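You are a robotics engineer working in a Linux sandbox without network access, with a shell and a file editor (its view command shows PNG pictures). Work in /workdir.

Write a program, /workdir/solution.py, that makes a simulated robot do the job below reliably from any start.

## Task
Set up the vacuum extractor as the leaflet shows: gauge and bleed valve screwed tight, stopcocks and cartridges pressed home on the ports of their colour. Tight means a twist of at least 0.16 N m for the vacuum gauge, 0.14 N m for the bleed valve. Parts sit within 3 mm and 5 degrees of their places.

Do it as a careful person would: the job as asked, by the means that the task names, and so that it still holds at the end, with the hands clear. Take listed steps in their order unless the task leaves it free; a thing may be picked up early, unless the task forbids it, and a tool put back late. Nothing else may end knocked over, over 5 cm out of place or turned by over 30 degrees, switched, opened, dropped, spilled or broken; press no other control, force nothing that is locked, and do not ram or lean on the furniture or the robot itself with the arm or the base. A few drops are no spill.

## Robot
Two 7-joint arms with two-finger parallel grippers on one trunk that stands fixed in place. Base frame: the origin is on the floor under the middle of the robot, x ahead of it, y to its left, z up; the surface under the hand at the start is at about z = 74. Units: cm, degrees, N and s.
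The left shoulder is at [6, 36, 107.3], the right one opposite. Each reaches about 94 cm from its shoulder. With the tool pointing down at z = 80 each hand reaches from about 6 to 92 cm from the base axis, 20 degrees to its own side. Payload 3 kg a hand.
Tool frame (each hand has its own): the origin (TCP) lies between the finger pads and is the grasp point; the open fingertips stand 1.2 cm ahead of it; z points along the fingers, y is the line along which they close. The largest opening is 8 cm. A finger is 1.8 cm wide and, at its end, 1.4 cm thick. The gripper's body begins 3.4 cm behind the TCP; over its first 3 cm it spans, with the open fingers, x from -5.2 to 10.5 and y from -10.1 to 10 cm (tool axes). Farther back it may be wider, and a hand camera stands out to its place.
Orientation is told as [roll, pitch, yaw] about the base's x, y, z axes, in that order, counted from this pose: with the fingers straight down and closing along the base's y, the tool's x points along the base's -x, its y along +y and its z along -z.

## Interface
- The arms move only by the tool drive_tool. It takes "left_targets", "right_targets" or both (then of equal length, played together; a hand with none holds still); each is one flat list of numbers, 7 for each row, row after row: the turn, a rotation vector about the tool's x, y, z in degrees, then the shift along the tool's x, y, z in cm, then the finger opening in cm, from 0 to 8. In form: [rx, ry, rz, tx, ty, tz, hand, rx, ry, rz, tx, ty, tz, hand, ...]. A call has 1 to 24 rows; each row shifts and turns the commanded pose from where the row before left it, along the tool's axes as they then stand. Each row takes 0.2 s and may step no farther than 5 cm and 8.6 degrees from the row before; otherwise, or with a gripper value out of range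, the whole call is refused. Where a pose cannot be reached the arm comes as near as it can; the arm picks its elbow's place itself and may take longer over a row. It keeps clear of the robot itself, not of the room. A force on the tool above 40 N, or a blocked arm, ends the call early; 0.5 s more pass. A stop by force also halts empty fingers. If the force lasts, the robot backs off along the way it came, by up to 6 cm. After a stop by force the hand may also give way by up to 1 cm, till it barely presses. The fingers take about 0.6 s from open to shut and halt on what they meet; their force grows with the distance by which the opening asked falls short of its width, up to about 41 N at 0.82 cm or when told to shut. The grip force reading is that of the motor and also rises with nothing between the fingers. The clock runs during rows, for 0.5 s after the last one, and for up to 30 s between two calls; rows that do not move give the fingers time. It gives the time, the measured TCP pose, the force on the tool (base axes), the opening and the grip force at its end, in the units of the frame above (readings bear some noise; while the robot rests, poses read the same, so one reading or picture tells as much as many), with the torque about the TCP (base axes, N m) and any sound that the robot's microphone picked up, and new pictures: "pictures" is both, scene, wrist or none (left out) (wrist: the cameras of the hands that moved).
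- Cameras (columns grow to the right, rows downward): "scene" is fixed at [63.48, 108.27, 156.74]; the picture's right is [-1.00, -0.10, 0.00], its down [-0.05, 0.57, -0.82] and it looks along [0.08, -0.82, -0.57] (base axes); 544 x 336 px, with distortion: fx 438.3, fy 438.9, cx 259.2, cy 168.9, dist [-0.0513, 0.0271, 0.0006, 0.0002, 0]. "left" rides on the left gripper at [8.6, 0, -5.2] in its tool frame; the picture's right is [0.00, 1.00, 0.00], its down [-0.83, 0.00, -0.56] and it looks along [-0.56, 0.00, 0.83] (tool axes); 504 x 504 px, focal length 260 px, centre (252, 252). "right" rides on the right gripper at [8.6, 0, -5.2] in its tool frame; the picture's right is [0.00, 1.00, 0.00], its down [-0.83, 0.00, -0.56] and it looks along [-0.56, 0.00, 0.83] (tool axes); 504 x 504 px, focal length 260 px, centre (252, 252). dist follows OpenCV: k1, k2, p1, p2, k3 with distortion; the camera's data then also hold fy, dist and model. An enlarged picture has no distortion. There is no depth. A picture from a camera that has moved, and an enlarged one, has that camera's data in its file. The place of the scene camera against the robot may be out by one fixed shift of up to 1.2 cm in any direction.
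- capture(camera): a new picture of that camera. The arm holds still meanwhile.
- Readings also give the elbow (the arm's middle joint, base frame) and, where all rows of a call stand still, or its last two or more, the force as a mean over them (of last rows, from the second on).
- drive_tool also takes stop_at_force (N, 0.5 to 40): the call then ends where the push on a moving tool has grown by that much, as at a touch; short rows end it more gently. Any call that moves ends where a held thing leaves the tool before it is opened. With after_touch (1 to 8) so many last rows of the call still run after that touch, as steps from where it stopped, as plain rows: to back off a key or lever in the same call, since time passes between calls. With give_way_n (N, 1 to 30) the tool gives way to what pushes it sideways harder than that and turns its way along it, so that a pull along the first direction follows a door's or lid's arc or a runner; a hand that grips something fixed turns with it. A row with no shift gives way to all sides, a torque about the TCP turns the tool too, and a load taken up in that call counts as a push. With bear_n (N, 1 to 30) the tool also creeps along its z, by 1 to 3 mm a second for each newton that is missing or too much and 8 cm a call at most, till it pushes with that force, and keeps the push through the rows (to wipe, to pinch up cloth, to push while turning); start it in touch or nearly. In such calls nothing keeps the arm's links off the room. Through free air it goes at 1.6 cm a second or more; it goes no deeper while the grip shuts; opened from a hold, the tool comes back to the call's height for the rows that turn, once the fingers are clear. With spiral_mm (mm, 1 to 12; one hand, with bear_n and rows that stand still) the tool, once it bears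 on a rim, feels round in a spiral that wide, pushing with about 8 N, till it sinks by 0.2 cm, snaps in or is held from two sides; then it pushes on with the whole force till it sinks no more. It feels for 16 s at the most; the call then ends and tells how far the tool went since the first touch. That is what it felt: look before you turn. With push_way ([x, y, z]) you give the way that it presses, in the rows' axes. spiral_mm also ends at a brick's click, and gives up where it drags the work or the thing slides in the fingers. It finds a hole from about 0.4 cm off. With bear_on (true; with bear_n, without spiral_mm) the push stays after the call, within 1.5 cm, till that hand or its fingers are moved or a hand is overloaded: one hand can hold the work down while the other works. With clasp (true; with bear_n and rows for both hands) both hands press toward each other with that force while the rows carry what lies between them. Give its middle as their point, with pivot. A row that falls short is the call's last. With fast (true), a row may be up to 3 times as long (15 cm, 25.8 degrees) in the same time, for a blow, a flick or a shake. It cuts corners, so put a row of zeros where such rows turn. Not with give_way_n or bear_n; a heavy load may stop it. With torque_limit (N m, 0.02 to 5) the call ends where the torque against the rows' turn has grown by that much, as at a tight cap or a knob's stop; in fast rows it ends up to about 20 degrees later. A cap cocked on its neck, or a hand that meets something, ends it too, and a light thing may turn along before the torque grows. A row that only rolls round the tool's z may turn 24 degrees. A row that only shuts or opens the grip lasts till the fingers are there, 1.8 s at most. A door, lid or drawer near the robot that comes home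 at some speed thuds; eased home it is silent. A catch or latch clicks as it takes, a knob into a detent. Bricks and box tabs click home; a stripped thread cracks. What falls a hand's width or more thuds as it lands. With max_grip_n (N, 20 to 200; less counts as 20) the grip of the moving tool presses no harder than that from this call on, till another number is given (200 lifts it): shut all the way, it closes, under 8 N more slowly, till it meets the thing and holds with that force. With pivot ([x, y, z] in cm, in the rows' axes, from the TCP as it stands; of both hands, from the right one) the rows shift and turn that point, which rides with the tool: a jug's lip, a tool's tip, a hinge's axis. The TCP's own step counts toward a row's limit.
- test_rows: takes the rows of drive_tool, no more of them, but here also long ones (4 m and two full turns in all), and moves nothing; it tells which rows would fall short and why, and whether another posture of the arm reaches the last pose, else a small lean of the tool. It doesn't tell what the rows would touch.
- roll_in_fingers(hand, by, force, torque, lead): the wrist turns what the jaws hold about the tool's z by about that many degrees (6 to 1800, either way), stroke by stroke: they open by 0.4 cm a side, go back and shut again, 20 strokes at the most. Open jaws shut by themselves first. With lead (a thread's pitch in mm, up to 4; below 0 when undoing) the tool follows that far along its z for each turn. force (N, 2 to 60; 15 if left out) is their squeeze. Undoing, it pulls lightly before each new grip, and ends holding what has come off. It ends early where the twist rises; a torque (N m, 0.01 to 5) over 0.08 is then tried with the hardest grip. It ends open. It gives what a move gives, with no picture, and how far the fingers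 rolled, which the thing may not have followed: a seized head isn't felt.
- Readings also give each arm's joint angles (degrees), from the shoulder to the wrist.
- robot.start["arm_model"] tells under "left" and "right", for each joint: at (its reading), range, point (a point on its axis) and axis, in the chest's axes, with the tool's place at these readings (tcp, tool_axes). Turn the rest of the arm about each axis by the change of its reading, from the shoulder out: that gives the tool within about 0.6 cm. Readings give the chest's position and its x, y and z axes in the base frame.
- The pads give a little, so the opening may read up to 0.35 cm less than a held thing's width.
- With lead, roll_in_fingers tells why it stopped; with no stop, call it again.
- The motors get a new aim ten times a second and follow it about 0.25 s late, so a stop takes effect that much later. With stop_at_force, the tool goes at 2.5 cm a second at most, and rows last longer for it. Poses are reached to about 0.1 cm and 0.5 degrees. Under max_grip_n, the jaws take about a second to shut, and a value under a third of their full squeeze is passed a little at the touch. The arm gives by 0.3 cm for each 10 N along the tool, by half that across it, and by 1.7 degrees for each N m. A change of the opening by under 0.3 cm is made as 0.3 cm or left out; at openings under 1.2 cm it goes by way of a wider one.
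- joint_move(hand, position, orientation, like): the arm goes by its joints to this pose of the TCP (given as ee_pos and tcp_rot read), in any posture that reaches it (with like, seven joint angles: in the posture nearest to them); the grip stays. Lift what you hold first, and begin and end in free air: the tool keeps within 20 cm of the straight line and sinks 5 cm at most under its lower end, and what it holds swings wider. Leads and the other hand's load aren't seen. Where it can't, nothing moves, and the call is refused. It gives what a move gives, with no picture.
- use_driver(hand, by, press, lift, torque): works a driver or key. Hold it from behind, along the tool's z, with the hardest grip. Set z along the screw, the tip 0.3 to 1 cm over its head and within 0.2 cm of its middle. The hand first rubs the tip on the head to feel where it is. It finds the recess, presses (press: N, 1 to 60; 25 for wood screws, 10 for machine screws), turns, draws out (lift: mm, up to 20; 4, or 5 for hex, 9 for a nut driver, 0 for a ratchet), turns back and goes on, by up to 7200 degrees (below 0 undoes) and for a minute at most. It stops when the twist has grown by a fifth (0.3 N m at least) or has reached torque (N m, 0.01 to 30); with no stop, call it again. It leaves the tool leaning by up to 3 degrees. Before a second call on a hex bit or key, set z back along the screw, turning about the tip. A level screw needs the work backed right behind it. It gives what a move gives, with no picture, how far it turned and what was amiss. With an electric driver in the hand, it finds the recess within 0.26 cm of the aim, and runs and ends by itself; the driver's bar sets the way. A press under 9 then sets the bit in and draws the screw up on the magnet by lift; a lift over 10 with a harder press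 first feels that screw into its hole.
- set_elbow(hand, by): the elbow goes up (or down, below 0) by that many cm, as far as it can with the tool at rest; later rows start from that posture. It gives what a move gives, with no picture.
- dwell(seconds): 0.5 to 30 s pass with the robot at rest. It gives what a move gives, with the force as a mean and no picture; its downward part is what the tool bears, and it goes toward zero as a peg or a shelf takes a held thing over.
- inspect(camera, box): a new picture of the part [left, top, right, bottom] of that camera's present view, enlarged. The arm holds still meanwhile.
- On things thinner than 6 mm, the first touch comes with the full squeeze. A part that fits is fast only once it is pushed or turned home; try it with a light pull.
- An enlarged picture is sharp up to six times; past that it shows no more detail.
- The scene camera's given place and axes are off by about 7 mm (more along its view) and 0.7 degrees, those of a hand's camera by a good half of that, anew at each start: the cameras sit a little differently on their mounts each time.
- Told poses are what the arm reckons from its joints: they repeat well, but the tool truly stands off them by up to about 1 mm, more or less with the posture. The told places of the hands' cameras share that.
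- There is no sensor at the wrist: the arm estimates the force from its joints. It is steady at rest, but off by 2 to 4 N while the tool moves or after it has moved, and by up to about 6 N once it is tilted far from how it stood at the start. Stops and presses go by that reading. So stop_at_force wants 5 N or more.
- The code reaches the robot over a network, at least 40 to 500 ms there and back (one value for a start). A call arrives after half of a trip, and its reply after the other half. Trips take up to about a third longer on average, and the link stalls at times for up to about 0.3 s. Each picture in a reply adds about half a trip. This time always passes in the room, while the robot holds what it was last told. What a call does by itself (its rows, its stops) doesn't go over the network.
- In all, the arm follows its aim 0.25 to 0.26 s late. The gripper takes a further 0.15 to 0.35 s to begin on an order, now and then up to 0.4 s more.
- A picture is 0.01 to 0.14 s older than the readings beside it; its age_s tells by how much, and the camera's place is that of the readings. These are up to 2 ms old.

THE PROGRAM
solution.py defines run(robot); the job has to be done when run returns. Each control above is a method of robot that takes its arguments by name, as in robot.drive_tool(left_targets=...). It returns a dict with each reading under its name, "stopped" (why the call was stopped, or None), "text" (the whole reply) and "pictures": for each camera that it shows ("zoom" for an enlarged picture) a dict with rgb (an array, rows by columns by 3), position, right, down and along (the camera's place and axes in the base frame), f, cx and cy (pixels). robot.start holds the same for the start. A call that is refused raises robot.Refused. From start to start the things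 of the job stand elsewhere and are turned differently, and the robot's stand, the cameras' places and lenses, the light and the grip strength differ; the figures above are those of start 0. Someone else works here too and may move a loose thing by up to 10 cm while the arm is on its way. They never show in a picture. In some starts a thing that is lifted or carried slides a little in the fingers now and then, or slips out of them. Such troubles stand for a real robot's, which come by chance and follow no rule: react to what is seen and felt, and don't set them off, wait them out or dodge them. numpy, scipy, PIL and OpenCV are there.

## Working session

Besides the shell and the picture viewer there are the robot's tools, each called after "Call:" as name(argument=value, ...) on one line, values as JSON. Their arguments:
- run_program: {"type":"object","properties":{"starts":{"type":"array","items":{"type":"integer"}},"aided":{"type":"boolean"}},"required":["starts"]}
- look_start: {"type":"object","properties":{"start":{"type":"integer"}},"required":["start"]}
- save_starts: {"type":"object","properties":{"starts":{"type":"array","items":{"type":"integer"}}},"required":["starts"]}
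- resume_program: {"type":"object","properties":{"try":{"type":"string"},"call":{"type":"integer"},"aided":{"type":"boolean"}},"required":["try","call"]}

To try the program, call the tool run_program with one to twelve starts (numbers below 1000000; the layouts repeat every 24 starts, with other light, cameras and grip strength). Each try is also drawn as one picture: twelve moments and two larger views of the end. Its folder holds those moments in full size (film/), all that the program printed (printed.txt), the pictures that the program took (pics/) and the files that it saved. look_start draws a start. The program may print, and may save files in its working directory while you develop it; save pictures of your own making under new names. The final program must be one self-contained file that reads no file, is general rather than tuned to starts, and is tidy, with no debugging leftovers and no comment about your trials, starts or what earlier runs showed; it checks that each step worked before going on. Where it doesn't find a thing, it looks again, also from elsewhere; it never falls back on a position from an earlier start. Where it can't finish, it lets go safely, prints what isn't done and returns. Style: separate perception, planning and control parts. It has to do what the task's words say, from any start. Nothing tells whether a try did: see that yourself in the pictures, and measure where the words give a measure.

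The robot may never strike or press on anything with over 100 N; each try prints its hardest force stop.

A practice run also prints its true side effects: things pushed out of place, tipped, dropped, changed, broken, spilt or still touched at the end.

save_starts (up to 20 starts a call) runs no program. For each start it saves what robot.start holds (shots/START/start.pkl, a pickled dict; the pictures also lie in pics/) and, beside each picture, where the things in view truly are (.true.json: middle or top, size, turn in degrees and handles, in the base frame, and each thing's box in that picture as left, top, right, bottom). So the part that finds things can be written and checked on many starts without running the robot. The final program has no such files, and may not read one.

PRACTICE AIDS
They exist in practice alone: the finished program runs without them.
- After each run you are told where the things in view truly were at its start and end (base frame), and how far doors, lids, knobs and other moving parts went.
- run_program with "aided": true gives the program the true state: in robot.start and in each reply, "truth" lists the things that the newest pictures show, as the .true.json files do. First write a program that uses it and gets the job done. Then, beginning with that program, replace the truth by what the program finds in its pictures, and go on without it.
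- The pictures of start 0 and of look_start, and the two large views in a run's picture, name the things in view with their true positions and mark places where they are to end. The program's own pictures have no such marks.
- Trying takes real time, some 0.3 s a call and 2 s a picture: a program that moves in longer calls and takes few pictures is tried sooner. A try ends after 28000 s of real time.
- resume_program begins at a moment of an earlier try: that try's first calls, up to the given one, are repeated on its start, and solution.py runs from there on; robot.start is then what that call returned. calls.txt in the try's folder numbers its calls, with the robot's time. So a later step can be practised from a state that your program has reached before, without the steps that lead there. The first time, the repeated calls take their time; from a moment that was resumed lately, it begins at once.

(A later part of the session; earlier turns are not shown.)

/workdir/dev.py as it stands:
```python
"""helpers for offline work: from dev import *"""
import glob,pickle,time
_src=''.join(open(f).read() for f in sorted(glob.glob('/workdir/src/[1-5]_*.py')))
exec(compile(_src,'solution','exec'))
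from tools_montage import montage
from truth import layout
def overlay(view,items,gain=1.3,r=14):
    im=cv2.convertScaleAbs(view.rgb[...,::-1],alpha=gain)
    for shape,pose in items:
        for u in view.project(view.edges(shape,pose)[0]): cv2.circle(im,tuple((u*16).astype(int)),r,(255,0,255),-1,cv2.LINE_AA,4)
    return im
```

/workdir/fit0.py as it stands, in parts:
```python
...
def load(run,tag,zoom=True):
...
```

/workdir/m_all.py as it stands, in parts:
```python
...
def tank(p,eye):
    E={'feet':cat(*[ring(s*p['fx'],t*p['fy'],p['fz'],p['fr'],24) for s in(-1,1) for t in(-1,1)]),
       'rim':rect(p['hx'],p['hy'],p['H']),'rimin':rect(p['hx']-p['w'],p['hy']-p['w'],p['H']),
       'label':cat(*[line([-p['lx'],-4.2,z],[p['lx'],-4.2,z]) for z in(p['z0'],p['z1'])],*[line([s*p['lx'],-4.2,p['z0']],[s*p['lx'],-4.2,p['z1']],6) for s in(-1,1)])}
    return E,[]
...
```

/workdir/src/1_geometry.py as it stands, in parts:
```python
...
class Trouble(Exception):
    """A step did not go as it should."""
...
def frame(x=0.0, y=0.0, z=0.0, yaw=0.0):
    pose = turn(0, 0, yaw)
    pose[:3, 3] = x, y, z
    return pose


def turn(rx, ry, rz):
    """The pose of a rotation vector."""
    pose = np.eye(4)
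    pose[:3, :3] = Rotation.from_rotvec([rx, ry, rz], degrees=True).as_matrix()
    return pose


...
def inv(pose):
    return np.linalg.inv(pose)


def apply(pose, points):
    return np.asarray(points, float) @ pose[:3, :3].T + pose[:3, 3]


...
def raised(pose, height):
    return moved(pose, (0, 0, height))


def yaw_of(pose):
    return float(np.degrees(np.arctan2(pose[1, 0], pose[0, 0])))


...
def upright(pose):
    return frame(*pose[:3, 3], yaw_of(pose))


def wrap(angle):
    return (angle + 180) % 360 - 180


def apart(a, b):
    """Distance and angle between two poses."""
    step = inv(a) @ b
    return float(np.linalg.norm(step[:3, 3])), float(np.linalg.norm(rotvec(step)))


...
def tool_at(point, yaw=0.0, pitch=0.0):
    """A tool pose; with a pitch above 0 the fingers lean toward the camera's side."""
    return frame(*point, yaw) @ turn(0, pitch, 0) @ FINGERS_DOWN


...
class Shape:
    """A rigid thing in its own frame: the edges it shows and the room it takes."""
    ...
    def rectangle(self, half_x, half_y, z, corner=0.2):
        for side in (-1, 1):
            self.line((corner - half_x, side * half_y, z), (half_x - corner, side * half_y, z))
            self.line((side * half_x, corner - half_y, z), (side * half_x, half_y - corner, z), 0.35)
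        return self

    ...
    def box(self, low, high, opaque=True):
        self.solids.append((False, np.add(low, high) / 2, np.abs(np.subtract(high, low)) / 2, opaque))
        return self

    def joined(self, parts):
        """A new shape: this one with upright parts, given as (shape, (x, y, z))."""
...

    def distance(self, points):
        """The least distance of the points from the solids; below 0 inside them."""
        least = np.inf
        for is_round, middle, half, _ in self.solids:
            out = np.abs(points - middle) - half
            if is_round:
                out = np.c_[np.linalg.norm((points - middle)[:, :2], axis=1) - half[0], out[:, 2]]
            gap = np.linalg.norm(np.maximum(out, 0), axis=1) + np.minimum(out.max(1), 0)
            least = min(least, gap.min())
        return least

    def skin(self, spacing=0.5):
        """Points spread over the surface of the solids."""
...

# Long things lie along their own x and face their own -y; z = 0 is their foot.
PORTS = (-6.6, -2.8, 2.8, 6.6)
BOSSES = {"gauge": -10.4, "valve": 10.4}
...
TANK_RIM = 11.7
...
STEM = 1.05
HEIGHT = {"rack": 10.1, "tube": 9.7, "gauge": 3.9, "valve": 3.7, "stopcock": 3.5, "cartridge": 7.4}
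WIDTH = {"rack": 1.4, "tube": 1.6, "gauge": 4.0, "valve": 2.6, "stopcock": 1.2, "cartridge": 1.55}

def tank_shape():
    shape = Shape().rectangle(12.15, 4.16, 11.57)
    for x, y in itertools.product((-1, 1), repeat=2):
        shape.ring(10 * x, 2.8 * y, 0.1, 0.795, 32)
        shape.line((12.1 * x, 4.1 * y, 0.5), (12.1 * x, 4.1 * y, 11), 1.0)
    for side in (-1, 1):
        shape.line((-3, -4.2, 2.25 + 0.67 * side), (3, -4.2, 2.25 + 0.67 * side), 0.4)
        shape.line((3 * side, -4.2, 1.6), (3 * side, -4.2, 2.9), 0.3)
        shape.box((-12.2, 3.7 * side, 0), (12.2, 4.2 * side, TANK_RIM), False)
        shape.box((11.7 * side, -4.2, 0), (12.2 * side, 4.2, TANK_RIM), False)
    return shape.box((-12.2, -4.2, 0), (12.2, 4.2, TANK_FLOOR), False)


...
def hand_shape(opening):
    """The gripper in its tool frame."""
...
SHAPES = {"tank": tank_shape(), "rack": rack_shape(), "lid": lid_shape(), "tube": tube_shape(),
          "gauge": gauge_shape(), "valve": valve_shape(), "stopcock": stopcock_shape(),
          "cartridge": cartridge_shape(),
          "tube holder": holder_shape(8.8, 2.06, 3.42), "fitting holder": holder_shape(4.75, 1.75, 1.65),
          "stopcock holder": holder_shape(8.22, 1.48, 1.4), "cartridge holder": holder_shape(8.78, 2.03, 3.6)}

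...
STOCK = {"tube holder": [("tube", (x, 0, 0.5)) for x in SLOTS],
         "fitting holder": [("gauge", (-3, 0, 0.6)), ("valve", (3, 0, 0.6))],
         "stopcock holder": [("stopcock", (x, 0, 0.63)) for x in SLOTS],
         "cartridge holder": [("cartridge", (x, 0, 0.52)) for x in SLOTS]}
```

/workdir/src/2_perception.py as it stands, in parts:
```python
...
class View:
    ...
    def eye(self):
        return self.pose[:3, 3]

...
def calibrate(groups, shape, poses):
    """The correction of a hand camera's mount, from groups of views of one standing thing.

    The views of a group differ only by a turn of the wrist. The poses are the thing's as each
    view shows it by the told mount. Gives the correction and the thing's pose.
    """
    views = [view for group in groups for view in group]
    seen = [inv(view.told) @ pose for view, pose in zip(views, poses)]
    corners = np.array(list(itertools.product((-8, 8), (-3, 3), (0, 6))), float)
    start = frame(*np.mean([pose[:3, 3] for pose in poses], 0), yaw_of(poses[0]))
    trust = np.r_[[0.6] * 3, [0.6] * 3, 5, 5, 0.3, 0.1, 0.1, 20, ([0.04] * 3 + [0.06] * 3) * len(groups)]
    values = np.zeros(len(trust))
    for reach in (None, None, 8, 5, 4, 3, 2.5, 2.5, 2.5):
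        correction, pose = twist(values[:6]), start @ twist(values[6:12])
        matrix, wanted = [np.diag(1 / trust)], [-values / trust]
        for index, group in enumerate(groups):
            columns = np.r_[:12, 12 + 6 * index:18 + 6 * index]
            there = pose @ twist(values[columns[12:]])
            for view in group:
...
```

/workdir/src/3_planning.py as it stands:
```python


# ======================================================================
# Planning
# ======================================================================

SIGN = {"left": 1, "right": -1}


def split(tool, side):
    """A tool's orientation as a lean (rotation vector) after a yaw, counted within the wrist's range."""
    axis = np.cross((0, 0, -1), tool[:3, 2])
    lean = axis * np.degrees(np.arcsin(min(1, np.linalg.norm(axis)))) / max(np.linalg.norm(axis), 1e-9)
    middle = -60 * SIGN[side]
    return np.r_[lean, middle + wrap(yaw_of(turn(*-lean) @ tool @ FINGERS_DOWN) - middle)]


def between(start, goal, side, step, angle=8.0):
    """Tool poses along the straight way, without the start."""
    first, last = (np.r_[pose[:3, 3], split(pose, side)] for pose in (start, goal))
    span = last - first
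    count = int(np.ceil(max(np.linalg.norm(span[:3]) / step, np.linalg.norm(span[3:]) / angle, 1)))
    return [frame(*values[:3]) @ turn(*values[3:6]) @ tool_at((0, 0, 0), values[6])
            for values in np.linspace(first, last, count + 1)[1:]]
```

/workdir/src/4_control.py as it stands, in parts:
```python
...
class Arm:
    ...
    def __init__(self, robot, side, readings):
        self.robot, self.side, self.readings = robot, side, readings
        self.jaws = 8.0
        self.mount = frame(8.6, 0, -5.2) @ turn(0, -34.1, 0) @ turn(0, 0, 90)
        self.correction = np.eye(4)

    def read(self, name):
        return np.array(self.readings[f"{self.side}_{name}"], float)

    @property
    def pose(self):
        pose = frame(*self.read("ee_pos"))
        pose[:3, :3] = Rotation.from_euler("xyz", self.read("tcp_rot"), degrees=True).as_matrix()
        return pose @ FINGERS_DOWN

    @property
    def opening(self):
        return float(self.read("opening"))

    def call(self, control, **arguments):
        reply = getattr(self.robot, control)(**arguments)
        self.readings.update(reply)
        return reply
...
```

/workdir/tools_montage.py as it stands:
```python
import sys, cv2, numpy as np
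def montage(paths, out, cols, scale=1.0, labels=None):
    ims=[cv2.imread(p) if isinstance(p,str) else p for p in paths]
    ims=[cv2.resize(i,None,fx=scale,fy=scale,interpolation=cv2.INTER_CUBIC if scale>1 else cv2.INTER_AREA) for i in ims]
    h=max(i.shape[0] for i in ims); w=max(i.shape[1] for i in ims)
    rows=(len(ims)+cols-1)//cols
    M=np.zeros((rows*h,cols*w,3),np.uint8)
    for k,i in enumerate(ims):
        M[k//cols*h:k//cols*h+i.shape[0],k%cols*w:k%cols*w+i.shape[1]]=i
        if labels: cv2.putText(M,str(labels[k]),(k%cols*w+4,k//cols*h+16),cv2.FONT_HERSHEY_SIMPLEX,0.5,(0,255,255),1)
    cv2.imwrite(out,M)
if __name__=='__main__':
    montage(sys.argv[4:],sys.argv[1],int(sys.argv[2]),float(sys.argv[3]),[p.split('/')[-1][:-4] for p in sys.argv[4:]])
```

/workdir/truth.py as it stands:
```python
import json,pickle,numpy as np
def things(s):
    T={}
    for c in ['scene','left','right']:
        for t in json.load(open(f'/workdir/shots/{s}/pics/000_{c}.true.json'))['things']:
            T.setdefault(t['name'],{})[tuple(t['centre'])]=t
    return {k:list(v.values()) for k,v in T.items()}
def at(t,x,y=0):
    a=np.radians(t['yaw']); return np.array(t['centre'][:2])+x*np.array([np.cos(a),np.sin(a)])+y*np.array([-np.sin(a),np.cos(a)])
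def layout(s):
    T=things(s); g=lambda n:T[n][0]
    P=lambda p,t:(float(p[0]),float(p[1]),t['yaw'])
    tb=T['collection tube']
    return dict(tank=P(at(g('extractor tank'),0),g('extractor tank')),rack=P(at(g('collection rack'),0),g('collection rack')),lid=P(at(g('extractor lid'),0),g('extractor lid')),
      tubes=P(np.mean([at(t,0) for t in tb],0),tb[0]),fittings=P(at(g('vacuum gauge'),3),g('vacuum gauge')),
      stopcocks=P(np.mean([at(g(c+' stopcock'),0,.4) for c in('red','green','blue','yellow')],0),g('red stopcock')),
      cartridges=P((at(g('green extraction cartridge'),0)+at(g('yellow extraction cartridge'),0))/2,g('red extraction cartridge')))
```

```bash
cd /workdir && python - <<'EOF'
import re
s=open('src/1_geometry.py').read()
s=s.replace("shape.box((-12.2, 3.7 * side, 0), (12.2, 4.2 * side, TANK_RIM), False)","shape.box((-12.2, 3.6 * side, 0), (12.2, 4.2 * side, TANK_RIM), False)")
s=s.replace("shape.box((11.7 * side, -4.2, 0)","shape.box((11.6 * side, -4.2, 0)")
s=s.replace("# Long things lie along","BENCH = 74.0\n# Long things lie along")
s+='''

class Thing:
    """A thing with its place; it rides with its carrier (a thing or an arm), if it has one."""

    def __init__(self, kind, pose, carrier=None):
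        self.kind, self.shape, self.colour = kind, SHAPES[kind], None
        self.carrier, self.local, self.load = None, pose, []
        self.put(pose, carrier)

    def __str__(self):
        return f"{self.colour} {self.kind}" if self.colour else self.kind

    @property
    def pose(self):
        return self.local if self.carrier is None else self.carrier.pose @ self.local

    @pose.setter
    def pose(self, pose):
        self.local = pose if self.carrier is None else inv(self.carrier.pose) @ pose

    def put(self, pose, carrier):
        if self.carrier is not None:
            self.carrier.load.remove(self)
        if carrier is not None:
            carrier.load.append(self)
        self.carrier = carrier
        self.pose = pose

    @property
    def family(self):
        """The thing and all that rides with it."""
        return [self] + [thing for part in self.load for thing in part.family]

    @property
    def whole(self):
        """The shape with all that rides with it."""
        return self.shape.joined([(part.whole, part.local[:3, 3]) for part in self.load])
'''
open('src/1_geometry.py','w').write(s)
s=open('src/2_perception.py').read()
s=s.replace('''    start = frame(*np.mean([pose[:3, 3] for pose in poses], 0), yaw_of(poses[0]))
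    trust = np.r_[[0.6] * 3, [0.6] * 3, 5, 5, 0.3, 0.1, 0.1, 20,''','''    start = frame(*np.mean([pose[:2, 3] for pose in poses], 0), BENCH, yaw_of(poses[0]))
    trust = np.r_[[0.6] * 3, [0.6] * 3, 5, 5, 0.01, 0.1, 0.1, 20,''')
open('src/2_perception.py','w').write(s)
s=open('src/4_control.py').read()
s=s.replace("        self.jaws = 8.0\n","        self.jaws, self.load = 8.0, []\n")
open('src/4_control.py','w').write(s)
EOF
cat >> src/3_planning.py <<'EOF'


def reach_margin(tool, side):
    """How much farther the arm could stretch; below 0 where the pose is beyond the arm or the wrist."""
    arm = tool[:3, 3] - 20.7 * tool[:3, 2] - (6, 36 * SIGN[side], 107.3)
    along = arm @ tool[:3, 2]
    stretch = np.hypot(np.linalg.norm(arm - along * tool[:3, 2]) - 8.8, along)
    wrist = SIGN[side] * (split(tool, side)[3] - np.degrees(np.arctan2(arm[1], arm[0])))
    return min(71.9 - stretch, (wrist + 195) / 3, (100 - wrist) / 3)


def clearance(points, things, enough=3.0):
    """The least distance, up to enough, of the points from the bench and the things."""
    least = min(enough, points[:, 2].min() - BENCH)
    for thing in things:
        local = apply(inv(thing.pose), points)
        low, high = thing.shape.bounds
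        near = local[((local > low - least) & (local < high + least)).all(1)]
        if len(near) and least > 0:
            least = min(least, thing.shape.distance(near))
    return least


def pose_cost(tool, side, hand, things, rise):
    """How ill suited a tool pose is, with the way up from it; infinite where it is no option."""
    margin = min(reach_margin(tool, side), reach_margin(raised(tool, rise), side))
    if margin < 0.8:
        return np.inf
    room = clearance(apply(tool, hand), things, 1.0)
    if room < 0.12:
        return np.inf
    return 1 / room + 2 * max(0, 3.5 - margin) + abs(split(tool, side)[3] + 60 * SIGN[side]) / 200


# For each part: the height of the TCP over its foot, the yaws of the hand against it, and whether it may lean.
ANY_YAW = range(0, 360, 10)
GRIPS = {"rack": (9.4, (0, 90, 180, 270), False), "lid": (4.72, (90, 270), False),
         "tube": (9.2, ANY_YAW, True), "gauge": (3.1, ANY_YAW, False), "valve": (3.25, ANY_YAW, False),
         "stopcock": (4.08, ANY_YAW, False), "cartridge": (6.2, ANY_YAW, True)}
# The turns about its own axis after which a part sits alike.
SYMMETRY = {"rack": (0, 180), "lid": (0,), "stopcock": (0,)}


def plan_place(kind, grip, seat, side, things):
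    """The cost and the tool pose that put a part, held at grip (in the tool frame), on its seat."""
    hand = hand_shape(WIDTH[kind] + 0.7).skin()
    tools = [seat @ turn(0, 0, spin) @ inv(grip) for spin in SYMMETRY.get(kind, ANY_YAW)]
    return min(((pose_cost(tool, side, hand, things, 8), tool) for tool in tools), key=lambda entry: entry[0])


def plan_pick(part, seat, side, things):
    """The tool pose, in the part's frame, from which the part can be taken and put on its seat."""
    height, yaws, may_lean = GRIPS[part.kind]
    hand = hand_shape(WIDTH[part.kind] + 0.9).skin()
    options = []
    for lean in (0, 10, -10, 20, -20, 30, -30) if may_lean else (0,):
        holds = [tool_at((0, 0, height), yaw, lean) for yaw in yaws]
        costs = [pose_cost(part.pose @ hold, side, hand, things, 8) + abs(lean) / 5 for hold in holds]
        for index in np.argsort(costs)[:len(holds) if part.kind in SYMMETRY else 1]:
            if costs[index] < min([cost for cost, _ in options], default=np.inf):
                placing = plan_place(part.kind, inv(holds[index]), seat, side, things)[0]
                options.append((costs[index] + placing, holds[index]))
    cost, hold = min(options, key=lambda entry: entry[0], default=(np.inf, None))
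    if np.isinf(cost):
        raise Trouble(f"no room or reach to take the {part} to its place")
    return hold
EOF
python - <<'EOF'
s=open('/workdir/src/1_geometry.py').read()
s=s.replace('''    def distance(self, points):''','''    @property
    def bounds(self):
        middles, halves = (np.array([solid[k] for solid in self.solids]) for k in (1, 2))
        return (middles - halves).min(0), (middles + halves).max(0)

    def distance(self, points):''')
s=s.replace('WIDTH = {"rack": 1.4,','WIDTH = {"rack": 1.4, "lid": 6.9,')
s=s.replace('HEIGHT = {"rack": 10.1,','HEIGHT = {"rack": 10.1, "lid": 5.2,')
open('/workdir/src/1_geometry.py','w').write(s)
EOF
cat > t_plan.py <<'EOF'
from dev import *
names=dict(rack='rack',lid='lid',tubes='tube holder',fittings='fitting holder',stopcocks='stopcock holder',cartridges='cartridge holder',tank='tank')
for s in range(24):
    B={names[k]:Thing(names[k],frame(v[0],v[1],74,v[2])) for k,v in layout(s).items()}
    for n,st in STOCK.items():
        for k,a in st: Thing(k,B[n].pose@frame(*a),B[n])
    roots=list(B.values()); tank=B['tank']; tank.pose=frame(60,7,74,-90)
    rack,lid=B['rack'],B['lid']; rack.put(tank.pose@frame(0,0,.6),tank)
    allt=lambda p:[t for r in roots if r.carrier is None for t in r.family if t is not p]
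    out=[]; t0=time.time()
    def do(p,seat,car,side):
        try:
            h=plan_pick(p,seat,side,allt(p)); c,tl=plan_place(p.kind,inv(h),seat,side,allt(p))
            out.append('%s%d/%d(%.1f,%.1f)'%(p.kind[0],split(p.pose@h,side)[3],np.linalg.norm(split(p.pose@h,side)[:3]),reach_margin(p.pose@h,side),clearance(apply(p.pose@h,hand_shape(WIDTH[p.kind]+.9).skin()),allt(p))))
        except Trouble: out.append(p.kind+' FAIL')
        p.put(seat,car)
    for p,x in zip(list(B['tube holder'].load),PORTS): do(p,rack.pose@frame(x,0,.4),rack,'left')
    lid.put(tank.pose@frame(0,0,9.2),tank)
    for p in list(B['fitting holder'].load): do(p,lid.pose@frame(BOSSES[p.kind],0,4.15),lid,'left')
    L=list(B['stopcock holder'].load)
    for i,x in zip((2,0,3,1),PORTS): do(L[i],lid.pose@frame(x,0,3.65),lid,'right')
    L=list(B['cartridge holder'].load)
    for i,x in zip((1,3,0,2),PORTS): do(L[i],lid.pose@frame(x,0,6.4),lid,'right')
    print(s,' '.join(out),'%.0fs'%(time.time()-t0))
EOF
python t_plan.py
```

```text
0 t10/10(4.2,1.0) t-70/0(2.9,1.2) t-70/0(4.8,1.2) t-60/0(6.4,3.0) g-68/0(17.1,1.0) v-58/0(15.6,1.0) s60/0(11.0,1.8) s40/0(9.3,1.1) s60/0(11.4,2.1) s40/0(10.3,1.7) c60/10(3.5,1.1) c50/9(3.6,1.1) c50/9(3.6,1.8) c50/9(3.9,1.8) 22s
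1 t-58/0(5.5,3.0) t-58/0(3.2,3.0) tube FAIL t-28/19(3.8,3.0) g-85/0(15.9,1.0) v-125/0(15.2,0.2) s124/0(10.4,0.7) s94/0(11.1,1.7) s44/0(9.6,1.0) s104/0(10.9,1.8) c59/10(3.3,1.1) c49/10(3.4,1.1) c39/10(3.7,1.8) c49/10(3.7,1.8) 19s
2 t-65/0(6.5,2.7) t-65/0(5.4,2.7) t-65/0(4.2,2.7) t-65/0(2.7,3.0) g-76/0(15.4,1.0) v-96/0(14.1,1.0) s57/0(9.3,2.1) s117/0(6.4,1.6) s57/0(10.4,2.1) s57/0(8.0,0.8) c-18/10(2.8,0.6) c-28/19(3.2,0.8) c42/10(3.5,1.8) c51/19(3.8,1.7) 21s
3 t-45/10(3.8,1.1) t-65/0(2.1,2.2) t-65/0(2.3,2.2) t-65/0(2.3,3.0) g-58/0(15.1,1.0) v-78/0(12.4,1.0) s78/0(10.6,0.2) s88/0(6.1,1.0) s38/0(12.5,2.1) s-61/0(6.5,0.7) c58/0(3.0,1.4) c58/0(3.3,1.4) c57/10(4.9,1.8) c58/0(3.3,1.9) 19s
4 t-65/10(3.9,2.0) t-65/0(2.8,2.2) t-65/0(2.8,2.2) t-65/0(2.6,3.0) g-57/0(15.6,0.9) v-57/0(16.9,1.0) s90/0(14.6,1.3) s40/0(12.9,1.6) s60/0(15.0,2.1) s60/0(13.9,2.1) c77/0(3.7,1.4) c-23/10(3.5,1.1) c57/0(5.0,1.9) c57/10(4.3,1.8) 22s
5 t-62/0(6.4,2.5) t-62/0(5.7,2.5) t-62/0(4.8,2.5) t-62/0(3.6,3.0) g-37/0(12.1,0.9) v-57/0(12.7,1.0) s81/0(8.9,0.2) s21/0(5.3,1.1) s51/0(10.3,2.1) s51/0(7.2,0.2) c50/19(3.7,1.2) c60/9(4.1,1.8) c20/19(2.9,1.5) c30/10(3.6,1.8) 19s
6 t-15/9(3.5,0.7) t-65/0(1.0,2.2) t-65/0(1.4,2.2) t-55/10(3.6,3.0) g-82/0(13.4,1.0) v-92/0(12.7,1.0) s74/0(10.3,1.2) s54/0(9.2,1.0) s64/0(10.5,2.1) s124/0(9.9,1.7) c33/20(3.0,0.8) c53/10(3.8,1.8) c23/29(3.1,1.6) c13/10(2.8,1.8) 16s
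7 t-13/9(3.6,0.7) tube FAIL tube FAIL t-13/9(2.9,3.0) g-63/0(11.5,1.1) v-63/0(8.2,1.0) s116/0(10.3,0.2) s66/0(12.1,1.4) s26/0(9.0,1.3) s-24/0(11.4,2.1) c59/10(4.6,1.6) c59/0(3.9,1.9) c59/10(3.6,1.8) c59/0(3.3,1.9) 21s
8 t-48/10(3.6,1.1) t-58/0(2.3,1.7) t-58/0(2.9,1.7) t-58/0(3.2,3.0) g-65/0(15.3,1.1) v-65/0(12.6,1.0) s65/0(11.5,1.0) s45/0(10.5,1.0) s65/0(11.5,2.1) s55/0(11.2,1.7) c71/0(2.7,1.4) c-29/10(3.4,1.1) c61/0(3.2,1.9) c61/10(3.8,1.8) 15s
9 t-65/0(3.2,1.7) t-65/0(4.7,1.7) t-65/0(6.0,1.7) t-65/0(7.0,3.0) g-59/0(17.7,0.9) v-59/0(18.2,1.0) s67/0(13.2,1.1) s37/0(10.4,0.9) s57/0(14.2,2.1) s57/0(11.9,1.0) c68/0(3.3,1.4) c68/0(2.5,1.4) c58/0(3.3,1.9) c58/0(3.0,1.9) 21s
10 t-132/9(3.5,2.4) t-62/0(3.0,1.2) t-62/0(4.7,1.2) t-62/0(6.2,3.0) g-61/0(16.2,0.9) v-61/0(18.0,1.0) s120/0(11.8,1.1) s80/0(12.2,1.9) s50/0(11.1,1.9) s100/0(12.1,2.1) c-29/10(4.3,1.1) c51/19(3.4,0.8) c61/10(4.6,1.8) c31/10(3.6,1.8) 17s
11 t-59/0(7.9,2.5) t-59/0(7.4,2.5) t-59/0(6.5,2.5) t-59/0(5.4,3.0) g-61/0(16.3,0.9) v-91/0(16.6,1.0) s65/0(13.9,1.3) s55/0(11.2,1.6) s55/0(14.9,2.1) s55/0(12.7,1.1) c38/10(2.6,1.1) c58/0(3.0,1.9) c18/20(3.6,1.5) c58/9(3.6,1.8) 20s
12 t-23/19(3.8,0.7) tube FAIL tube FAIL t-43/10(3.5,3.0) g-81/0(9.3,1.0) v-61/0(9.1,1.0) s86/0(15.4,2.1) s56/0(12.7,1.7) s56/0(16.4,2.1) s56/0(14.2,2.1) c70/0(3.0,1.4) c60/9(3.6,1.1) c60/0(3.3,1.9) c60/9(4.5,1.8) 15s
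13 t10/10(2.9,1.0) t-70/0(1.5,1.2) t-70/0(3.3,1.2) t-60/0(4.8,3.0) g-75/0(13.4,0.9) v-115/0(14.9,1.0) s112/0(14.9,0.6) s62/0(13.2,2.1) s62/0(15.3,2.1) s102/0(14.2,1.4) c16/9(3.5,1.1) c56/0(6.5,1.9) c16/19(3.0,1.7) c56/0(3.4,1.9) 22s
14 t-28/10(3.5,0.9) tube FAIL tube FAIL t-48/19(4.0,3.0) g-63/0(6.2,0.9) v-63/0(7.5,1.0) s88/0(18.1,2.1) s78/0(15.0,1.9) s58/0(19.2,2.1) s58/0(16.7,2.1) c64/0(4.3,1.9) c64/0(4.9,1.9) c64/0(3.7,1.9) c64/0(4.7,1.9) 22s
15 t-57/0(2.7,2.2) t-57/0(2.5,2.2) t-57/0(2.1,2.2) t-57/9(3.5,3.0) g-72/0(17.5,1.0) v-62/0(16.4,1.0) s130/0(9.5,0.8) s60/0(9.2,1.8) s60/0(9.2,2.1) s110/0(9.5,1.4) c33/29(3.8,0.8) c53/10(3.8,1.8) c13/29(1.4,1.6) c43/19(4.0,1.7) 23s
16 t-58/0(3.3,2.2) t-58/0(2.9,2.2) t-58/0(2.2,2.2) t-58/10(3.6,3.0) g-57/0(15.3,0.9) v-57/0(16.8,1.0) s70/0(10.3,1.6) s80/0(6.1,1.4) s60/0(12.0,2.1) s50/0(8.3,1.2) c-17/20(4.0,0.8) c-17/30(2.5,0.5) c13/10(3.5,1.8) c13/19(2.9,1.7) 21s
17 t-63/0(4.4,1.7) t-63/0(5.4,1.7) t-63/0(6.2,1.7) t-63/0(6.7,3.0) g-85/0(13.7,1.0) v-95/0(13.3,1.0) s86/0(10.5,0.2) s76/0(7.4,1.0) s26/0(11.6,2.1) s116/0(9.0,0.9) c64/0(3.2,1.9) c64/0(3.7,1.9) c64/0(2.6,1.9) c64/0(3.6,1.9) 23s
18 t-55/0(3.7,2.2) t-55/0(3.0,2.2) t-55/0(2.1,2.2) t-45/10(3.8,3.0) g-63/0(10.1,0.9) v-63/0(12.0,1.0) s121/0(11.0,1.4) s71/0(13.9,1.6) s61/0(9.1,2.1) s91/0(12.6,2.1) c42/20(3.1,0.8) c31/10(3.4,1.1) c42/30(3.6,1.7) c52/20(3.7,1.7) 22s
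19 t-63/0(5.2,2.2) t-63/0(5.5,2.2) t-63/0(5.6,2.2) t-63/0(5.3,3.0) g-70/0(15.5,1.0) v-70/0(13.9,1.0) s69/0(11.7,2.0) s39/0(9.5,1.4) s59/0(12.4,2.1) s49/0(10.8,1.4) c59/10(3.6,1.1) c59/10(3.9,1.6) c39/10(3.6,1.8) c59/10(3.9,1.8) 20s
20 t-139/19(3.6,1.3) tube FAIL tube FAIL t-29/9(3.6,3.0) g-61/0(12.0,1.0) v-61/0(9.6,1.0) s92/0(14.9,0.2) s102/0(13.3,1.3) s42/0(15.2,1.2) s-48/0(13.3,1.7) c63/0(6.2,1.9) c63/0(8.1,1.9) c63/0(4.8,1.9) c63/0(7.3,1.9) 20s
21 t-64/0(5.4,2.7) t-64/0(2.9,2.7) tube FAIL t-14/19(3.6,3.0) g-57/0(14.2,0.9) v-67/0(15.5,1.0) s92/0(15.7,2.1) s82/0(13.3,2.1) s62/0(16.5,2.1) s62/0(14.6,2.1) c23/20(2.8,0.8) c63/0(2.6,1.9) c23/29(1.9,1.7) c13/10(3.1,1.8) 20s
22 t-61/10(3.8,2.0) t-61/0(2.5,2.2) t-61/0(2.4,2.2) t-61/0(2.0,3.0) g-63/0(15.3,1.1) v-63/0(12.5,1.0) s130/0(8.9,0.9) s70/0(11.8,1.6) s60/0(7.1,2.1) s90/0(10.4,0.8) c42/20(3.0,0.8) c31/10(3.3,1.1) c32/30(4.0,1.6) c52/20(3.6,1.7) 23s
23 t-65/0(4.8,2.7) t-65/0(4.0,2.7) t-65/0(2.8,2.7) t-55/10(3.6,3.0) g-64/0(15.9,1.0) v-84/0(13.5,1.0) s121/0(10.3,2.1) s61/0(10.0,2.0) s61/0(10.1,1.7) s71/0(10.3,1.2) c27/20(3.3,0.8) c57/10(4.2,1.8) c17/29(3.0,1.6) c6/10(3.2,1.8) 22s
```

```bash
cd /workdir && python - <<'EOF'
s=open('src/3_planning.py').read()
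s=s.replace('"tube": (9.2, ANY_YAW, True)','"tube": (9.55, ANY_YAW, True)')
s=s.replace('''def reach_margin(tool, side):''','''def route(start, goal, side, body, things, margin=1.6):
    """Tool poses from start to goal that carry the body's points (tool frame) over the things."""
    poses = [start] + between(start, goal, side, 2.5)
    needed = np.array([pose[2, 3] + lift_over(apply(pose, body), things, margin) for pose in poses])
    needed = np.max([needed, np.r_[needed[1:], 0], np.r_[0, needed[:-1]]], axis=0)
    heights = np.minimum(np.maximum.accumulate(needed), np.maximum.accumulate(needed[::-1])[::-1])
    poses = [raised(pose, height - pose[2, 3]) for pose, height in zip(poses, heights)]
    return [poses[0], *poses, poses[-1], goal]


def lift_over(points, things, margin):
    """How far the points must rise to pass over the things."""
    lift = 0
    for thing in things:
        local = apply(inv(thing.pose), points)
        low, high = thing.shape.bounds
        corners = apply(thing.pose, list(itertools.product(*zip(low, high))))
        up = thing.pose[2, :3]
        spread = margin + np.linalg.norm(high - low) * (np.abs(up) > 0.3)
        over = ((local > low - spread - 50 * np.abs(up)) & (local < high + spread + 50 * np.abs(up))).all(1)
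        if over.any():
            lift = max(lift, corners[:, 2].max() + margin - points[over, 2].min())
    return lift


def reach_margin(tool, side):''')
s=s.replace('''    lift = 0
    for thing in things:
        local = apply(inv(thing.pose), points)
        low, high = thing.shape.bounds
        corners = apply(thing.pose, list(itertools.product(*zip(low, high))))
        up = thing.pose[2, :3]
        spread = margin + np.linalg.norm(high - low) * (np.abs(up) > 0.3)
        over = ((local > low - spread - 50 * np.abs(up)) & (local < high + spread + 50 * np.abs(up))).all(1)
        if over.any():
            lift = max(lift, corners[:, 2].max() + margin - points[over, 2].min())
    return lift
''','''    lift = 0
    for thing in things:
        level = inv(upright(thing.pose))
        corners, local = apply(level @ thing.pose, thing.shape.corners), apply(level, points)
        low, high = corners.min(0) - margin, corners.max(0) + margin
        over = ((local > low) & (local < high))[:, :2].all(1)
        if over.any():
            lift = max(lift, high[2] - local[over, 2].min())
    return lift
''')
s=s.replace("    least = min(enough, points[:, 2].min() - BENCH)\n","    least = min(enough, points[:, 2].min() - BENCH, (BACK + 0.3 * (points[:, 2] - BENCH) - points[:, 0]).min())\n")
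s=s.replace('SIGN = {"left": 1, "right": -1}\n','SIGN = {"left": 1, "right": -1}\n# The hands keep short of this x, behind which the leaflet leans on the wall.\nBACK = 94.0\n')
s+='''

def tank_grip(tank_pose):
    """The tool pose that takes the tank by the middle of its front wall."""
    return tank_pose @ tool_at((0, -3.9, TANK_RIM - 0.8))


def plan_tank(tank, things, stopcocks):
    """The nearest place for the tank, if there is a free way to it, where both hands reach its ports."""
    start = upright(tank.pose)
    footprint = Shape().box((-12.2, -4.2, 1), (12.2, 4.2, 1.1)).skin(0.8)
    hand = hand_shape(2.1).skin(1.0)
    hands = [apply(part.pose @ tool_at((0, 0, GRIPS["stopcock"][0]), yaw), hand)
             for part in stopcocks for yaw in (-20, 20, 160, 200)]
    hands = [points[points[:, 2] < BENCH + 14] for points in hands]
    body = Thing("tank", start)
    body.shape = Shape().box((-12.2, -4.2, 0), (12.2, 4.2, 13))

    def shortfall(pose):
        spots = (("right", PORTS[0]), ("left", BOSSES["valve"]))
        margins = [reach_margin(tool_at(apply(pose, (x, 0, 22)), -60 * SIGN[side]), side) for side, x in spots]
        return max(0, 3.5 - min(margins))

    def cost(pose):
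        distance, angle = apart(start, pose)
        return 10 * shortfall(pose) + distance + angle / 10 + abs(wrap(yaw_of(pose) + 90)) / 20

    places = [frame(x, y, start[2, 3], yaw) for x in np.arange(58, 80) for y in np.arange(-6, 17)
              for yaw in range(-115, -60, 5)]
    for place in sorted([start, *places], key=cost):
        body.pose = place
        room = np.reshape([clearance(points, [body]) for points in hands], (-1, 4))
        if (room.max(1) < 0.8).any():
            continue
        way = (frame(*start[:3, 3] + share * (place - start)[:3, 3],
                     yaw_of(start) + share * wrap(yaw_of(place) - yaw_of(start))) for share in np.linspace(1, 0.1, 10))
        if place is start or all(clearance(raised_points(pose, footprint), things) >= 0.99 for pose in way):
            return place
    return start
'''
open('src/3_planning.py','w').write(s)
s=open('src/1_geometry.py').read()
s=s.replace('''    def distance(self, points):''','''    @property
    def corners(self):
        return np.array(list(itertools.product(*zip(*self.bounds))))

    def distance(self, points):''')
open('src/1_geometry.py','w').write(s)
EOF
python - <<'EOF'
s=open('/workdir/src/3_planning.py').read()
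a=s.index('def plan_tank(')
s=s[:a]+'''def outline_gap(tank_pose, points):
    """The least level distance of the points from the tank's outline."""
    out = np.abs(apply(inv(tank_pose), points)[:, :2]) - (12.2, 4.2)
    return np.linalg.norm(np.maximum(out, 0), axis=1).min(initial=np.inf)


def plan_tank(tank, things, stopcocks):
    """A place near the tank's own where both hands reach its ports, with a free way to it."""
    start = upright(tank.pose)
    others = np.vstack([apply(thing.pose, thing.shape.skin(1.0)) for thing in things])
    hand = hand_shape(2.1).skin(1.0)
    hand = hand[hand[:, 2] > -9]
    hands = [[apply(part.pose @ tool_at((0, 0, GRIPS["stopcock"][0]), yaw), hand) for yaw in (-20, 20, 160, 200)]
             for part in stopcocks]

    def cost(place):
        margin = min(reach_margin(tool_at(apply(place, (x, 0, 22)), -60 * SIGN[side]), side)
                     for side, x in (("right", PORTS[0]), ("left", BOSSES["valve"])))
        distance, angle = apart(start, place)
        return 10 * max(0, 3 - margin) + (distance > 0) * 5 + distance + angle / 10

    def way_is_free(place):
        span = np.r_[(place - start)[:3, 3], wrap(yaw_of(place) - yaw_of(start))]
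        return all(outline_gap(frame(*np.r_[start[:3, 3], yaw_of(start)] + share * span), others) > 0.6 + share
                   for share in np.linspace(1, 0.1, 10))

    places = [frame(x, y, start[2, 3], yaw) for x in range(58, 80) for y in range(-6, 17)
              for yaw in range(-110, -60, 10)]
    for place in sorted([start, *places], key=cost):
        if place is start or way_is_free(place):
            if all(any(outline_gap(place, points) > 0.8 for points in options) for options in hands):
                return place
    return start
'''
open('/workdir/src/3_planning.py','w').write(s)
EOF
cat > t_tank.py <<'EOF'
from dev import *
names=dict(rack='rack',lid='lid',tubes='tube holder',fittings='fitting holder',stopcocks='stopcock holder',cartridges='cartridge holder',tank='tank')
for s in range(24):
    B={names[k]:Thing(names[k],frame(v[0],v[1],74,v[2])) for k,v in layout(s).items()}
    for n,st in STOCK.items():
        for k,a in st: Thing(k,B[n].pose@frame(*a),B[n])
    tank=B['tank']; out=[]; t0=time.time()
    for stage in (0,1):
        P=plan_tank(tank,[t for t in B.values() if t not in tank.family],B['stopcock holder'].load)
        m=min(reach_margin(tool_at(apply(P, (x, 0, 22)), -60 * SIGN[side]), side) for side, x in (("right", PORTS[0]), ("left", BOSSES["valve"])))
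        out.append('(%.0f %.0f %.0f) d%.1f m%.1f'%(P[0,3],P[1,3],yaw_of(P),apart(P,tank.pose)[0],m)); tank.pose=P
        B['rack'].put(P,tank)
    print(s,out,'%.1f'%(time.time()-t0))
EOF
python t_tank.py
```

```text
0 ['(68 3 -90) d2.6 m3.1', '(68 3 -90) d0.0 m3.1'] 2.1
1 ['(75 9 -100) d4.2 m-6.9', '(75 9 -100) d0.0 m-6.9'] 3.2
2 ['(66 3 -110) d10.2 m3.1', '(66 3 -110) d0.0 m3.1'] 2.1
3 ['(66 8 -70) d8.8 m3.5', '(66 8 -70) d0.0 m3.5'] 2.1
4 ['(68 4 -80) d10.1 m3.5', '(68 4 -80) d0.0 m3.5'] 1.6
5 ['(69 3 -90) d7.1 m2.3', '(68 3 -90) d1.0 m3.1'] 1.9
6 ['(66 4 -100) d10.4 m3.2', '(66 4 -100) d0.0 m3.2'] 2.1
7 ['(68 6 -70) d2.0 m3.3', '(68 6 -70) d0.0 m3.3'] 2.1
8 ['(68 4 -80) d9.0 m3.5', '(68 4 -80) d0.0 m3.5'] 1.7
9 ['(66 3 -110) d7.9 m3.1', '(66 3 -110) d0.0 m3.1'] 1.8
10 ['(66 8 -70) d12.2 m3.5', '(66 8 -70) d0.0 m3.5'] 2.4
11 ['(68 6 -70) d11.6 m3.3', '(68 6 -70) d0.0 m3.3'] 2.4
12 ['(66 3 -110) d13.4 m3.1', '(66 3 -110) d0.0 m3.1'] 2.5
13 ['(72 4 -80) d4.8 m0.2', '(72 4 -80) d0.0 m0.2'] 2.9
14 ['(62 5 -110) d16.0 m5.1', '(62 5 -110) d0.0 m5.1'] 2.5
15 ['(67 3 -100) d4.1 m3.0', '(67 3 -100) d0.0 m3.0'] 2.4
16 ['(65 7 -90) d8.7 m3.0', '(65 7 -90) d0.0 m3.0'] 2.4
17 ['(67 3 -100) d8.2 m3.0', '(67 3 -100) d0.0 m3.0'] 2.4
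18 ['(68 3 -80) d8.9 m3.0', '(68 3 -80) d0.0 m3.0'] 2.1
19 ['(68 4 -80) d3.7 m3.5', '(68 4 -80) d0.0 m3.5'] 1.3
20 ['(68 4 -80) d10.6 m3.5', '(68 4 -80) d0.0 m3.5'] 2.5
21 ['(66 7 -80) d5.3 m3.2', '(66 7 -80) d0.0 m3.2'] 2.4
22 ['(68 6 -70) d7.8 m3.3', '(68 6 -70) d0.0 m3.3'] 2.4
23 ['(68 6 -70) d11.3 m3.3', '(68 6 -70) d0.0 m3.3'] 2.3
```

```bash
cd /workdir && python - <<'EOF'
s=open('/workdir/src/3_planning.py').read()
a=s.index('def plan_tank(')
s=s[:a]+'''def plan_tank(tank, things, stopcocks):
    """A place near the tank's own where both hands reach its ports and that leaves room at the stopcocks."""
    start = upright(tank.pose)
    others = np.vstack([apply(thing.pose, thing.shape.skin(1.0)) for thing in things])
    hand = hand_shape(2.1).skin(1.0)
    hand = hand[hand[:, 2] > -9]
    hands = [[apply(part.pose @ tool_at((0, 0, GRIPS["stopcock"][0]), yaw), hand) for yaw in (-20, 20, 160, 200)]
             for part in stopcocks]

    def effort(place):
        margin = min(reach_margin(tool_at(apply(place, (x, 0, 22)), -60 * SIGN[side]), side)
                     for side, x in (("right", PORTS[0]), ("left", BOSSES["valve"])))
        distance, angle = apart(start, place)
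        return 15 * max(0, 2.8 - margin) + (distance > 0) * 8 + distance + angle / 10

    def hindrance(place):
        if not all(any(outline_gap(place, points) > 0.8 for points in options) for options in hands):
            return np.inf
        if place is start:
            return 0
        if outline_gap(place, others) < 1.8:
            return np.inf
        way = between(tank_grip(start), tank_grip(place), "left", 1.5)
        return 3 * max(lift_over(apply(tool, base), things, 1.2) for tool in way)

    base = apply(inv(tank_grip(np.eye(4))), Shape().rectangle(12.2, 4.2, 0).points)
    places = [start] + [frame(x, y, start[2, 3], yaw) for x in range(58, 80) for y in range(-6, 17)
                        for yaw in range(-110, -60, 10)]
    best, least = start, np.inf
    for cost, place in sorted(zip(map(effort, places), places), key=lambda entry: entry[0]):
        if cost > least:
            break
        cost += hindrance(place)
        if cost < least:
            best, least = place, cost
    return best
'''
open('/workdir/src/3_planning.py','w').write(s)
EOF
sed -i "s/\[t for t in B.values() if t not in tank.family\]/[p for t in B.values() for p in t.family if p not in tank.family]/" t_tank.py; python t_tank.py
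```

```text
0 ['(69 2 -90) d2.1 m2.9', '(69 2 -90) d0.0 m2.9'] 2.2
1 ['(75 9 -100) d4.2 m-6.9', '(63 9 -70) d12.0 m5.1'] 5.6
2 ['(66 3 -110) d10.2 m3.1', '(66 3 -110) d0.0 m3.1'] 2.2
3 ['(67 8 -70) d7.8 m2.8', '(67 8 -70) d0.0 m2.8'] 2.2
4 ['(68 3 -80) d10.1 m3.0', '(68 3 -80) d0.0 m3.0'] 2.2
5 ['(66 4 -110) d9.9 m2.5', '(66 4 -100) d0.0 m3.2'] 2.5
6 ['(68 5 -80) d8.2 m2.9', '(68 5 -80) d0.0 m2.9'] 2.2
7 ['(68 6 -70) d2.0 m3.3', '(68 6 -70) d0.0 m3.3'] 2.2
8 ['(69 2 -90) d7.8 m2.9', '(69 2 -90) d0.0 m2.9'] 2.2
9 ['(66 3 -110) d7.9 m3.1', '(66 3 -110) d0.0 m3.1'] 2.2
10 ['(67 8 -70) d11.2 m2.8', '(67 8 -70) d0.0 m2.8'] 2.2
11 ['(68 5 -70) d11.6 m2.9', '(68 5 -70) d0.0 m2.9'] 2.2
12 ['(66 3 -110) d13.4 m3.1', '(66 3 -110) d0.0 m3.1'] 2.3
13 ['(72 4 -80) d4.8 m0.2', '(61 14 -70) d14.9 m3.0'] 3.3
14 ['(62 5 -110) d16.0 m5.1', '(62 5 -110) d0.0 m5.1'] 1.4
15 ['(68 2 -100) d4.0 m2.8', '(68 2 -100) d0.0 m2.8'] 1.4
16 ['(66 6 -90) d8.2 m2.8', '(66 6 -90) d0.0 m2.8'] 1.2
17 ['(67 3 -100) d8.2 m3.0', '(67 3 -100) d0.0 m3.0'] 1.3
18 ['(68 3 -80) d8.9 m3.0', '(68 3 -80) d0.0 m3.0'] 1.4
19 ['(68 5 -80) d3.6 m2.9', '(68 5 -80) d0.0 m2.9'] 1.3
20 ['(68 5 -80) d10.4 m2.9', '(68 5 -80) d0.0 m2.9'] 1.3
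21 ['(69 6 -70) d3.5 m2.5', '(69 6 -70) d0.0 m2.5'] 1.5
22 ['(68 5 -70) d7.7 m2.9', '(68 5 -70) d0.0 m2.9'] 1.5
23 ['(68 5 -70) d11.2 m2.9', '(68 5 -70) d0.0 m2.9'] 1.3
```

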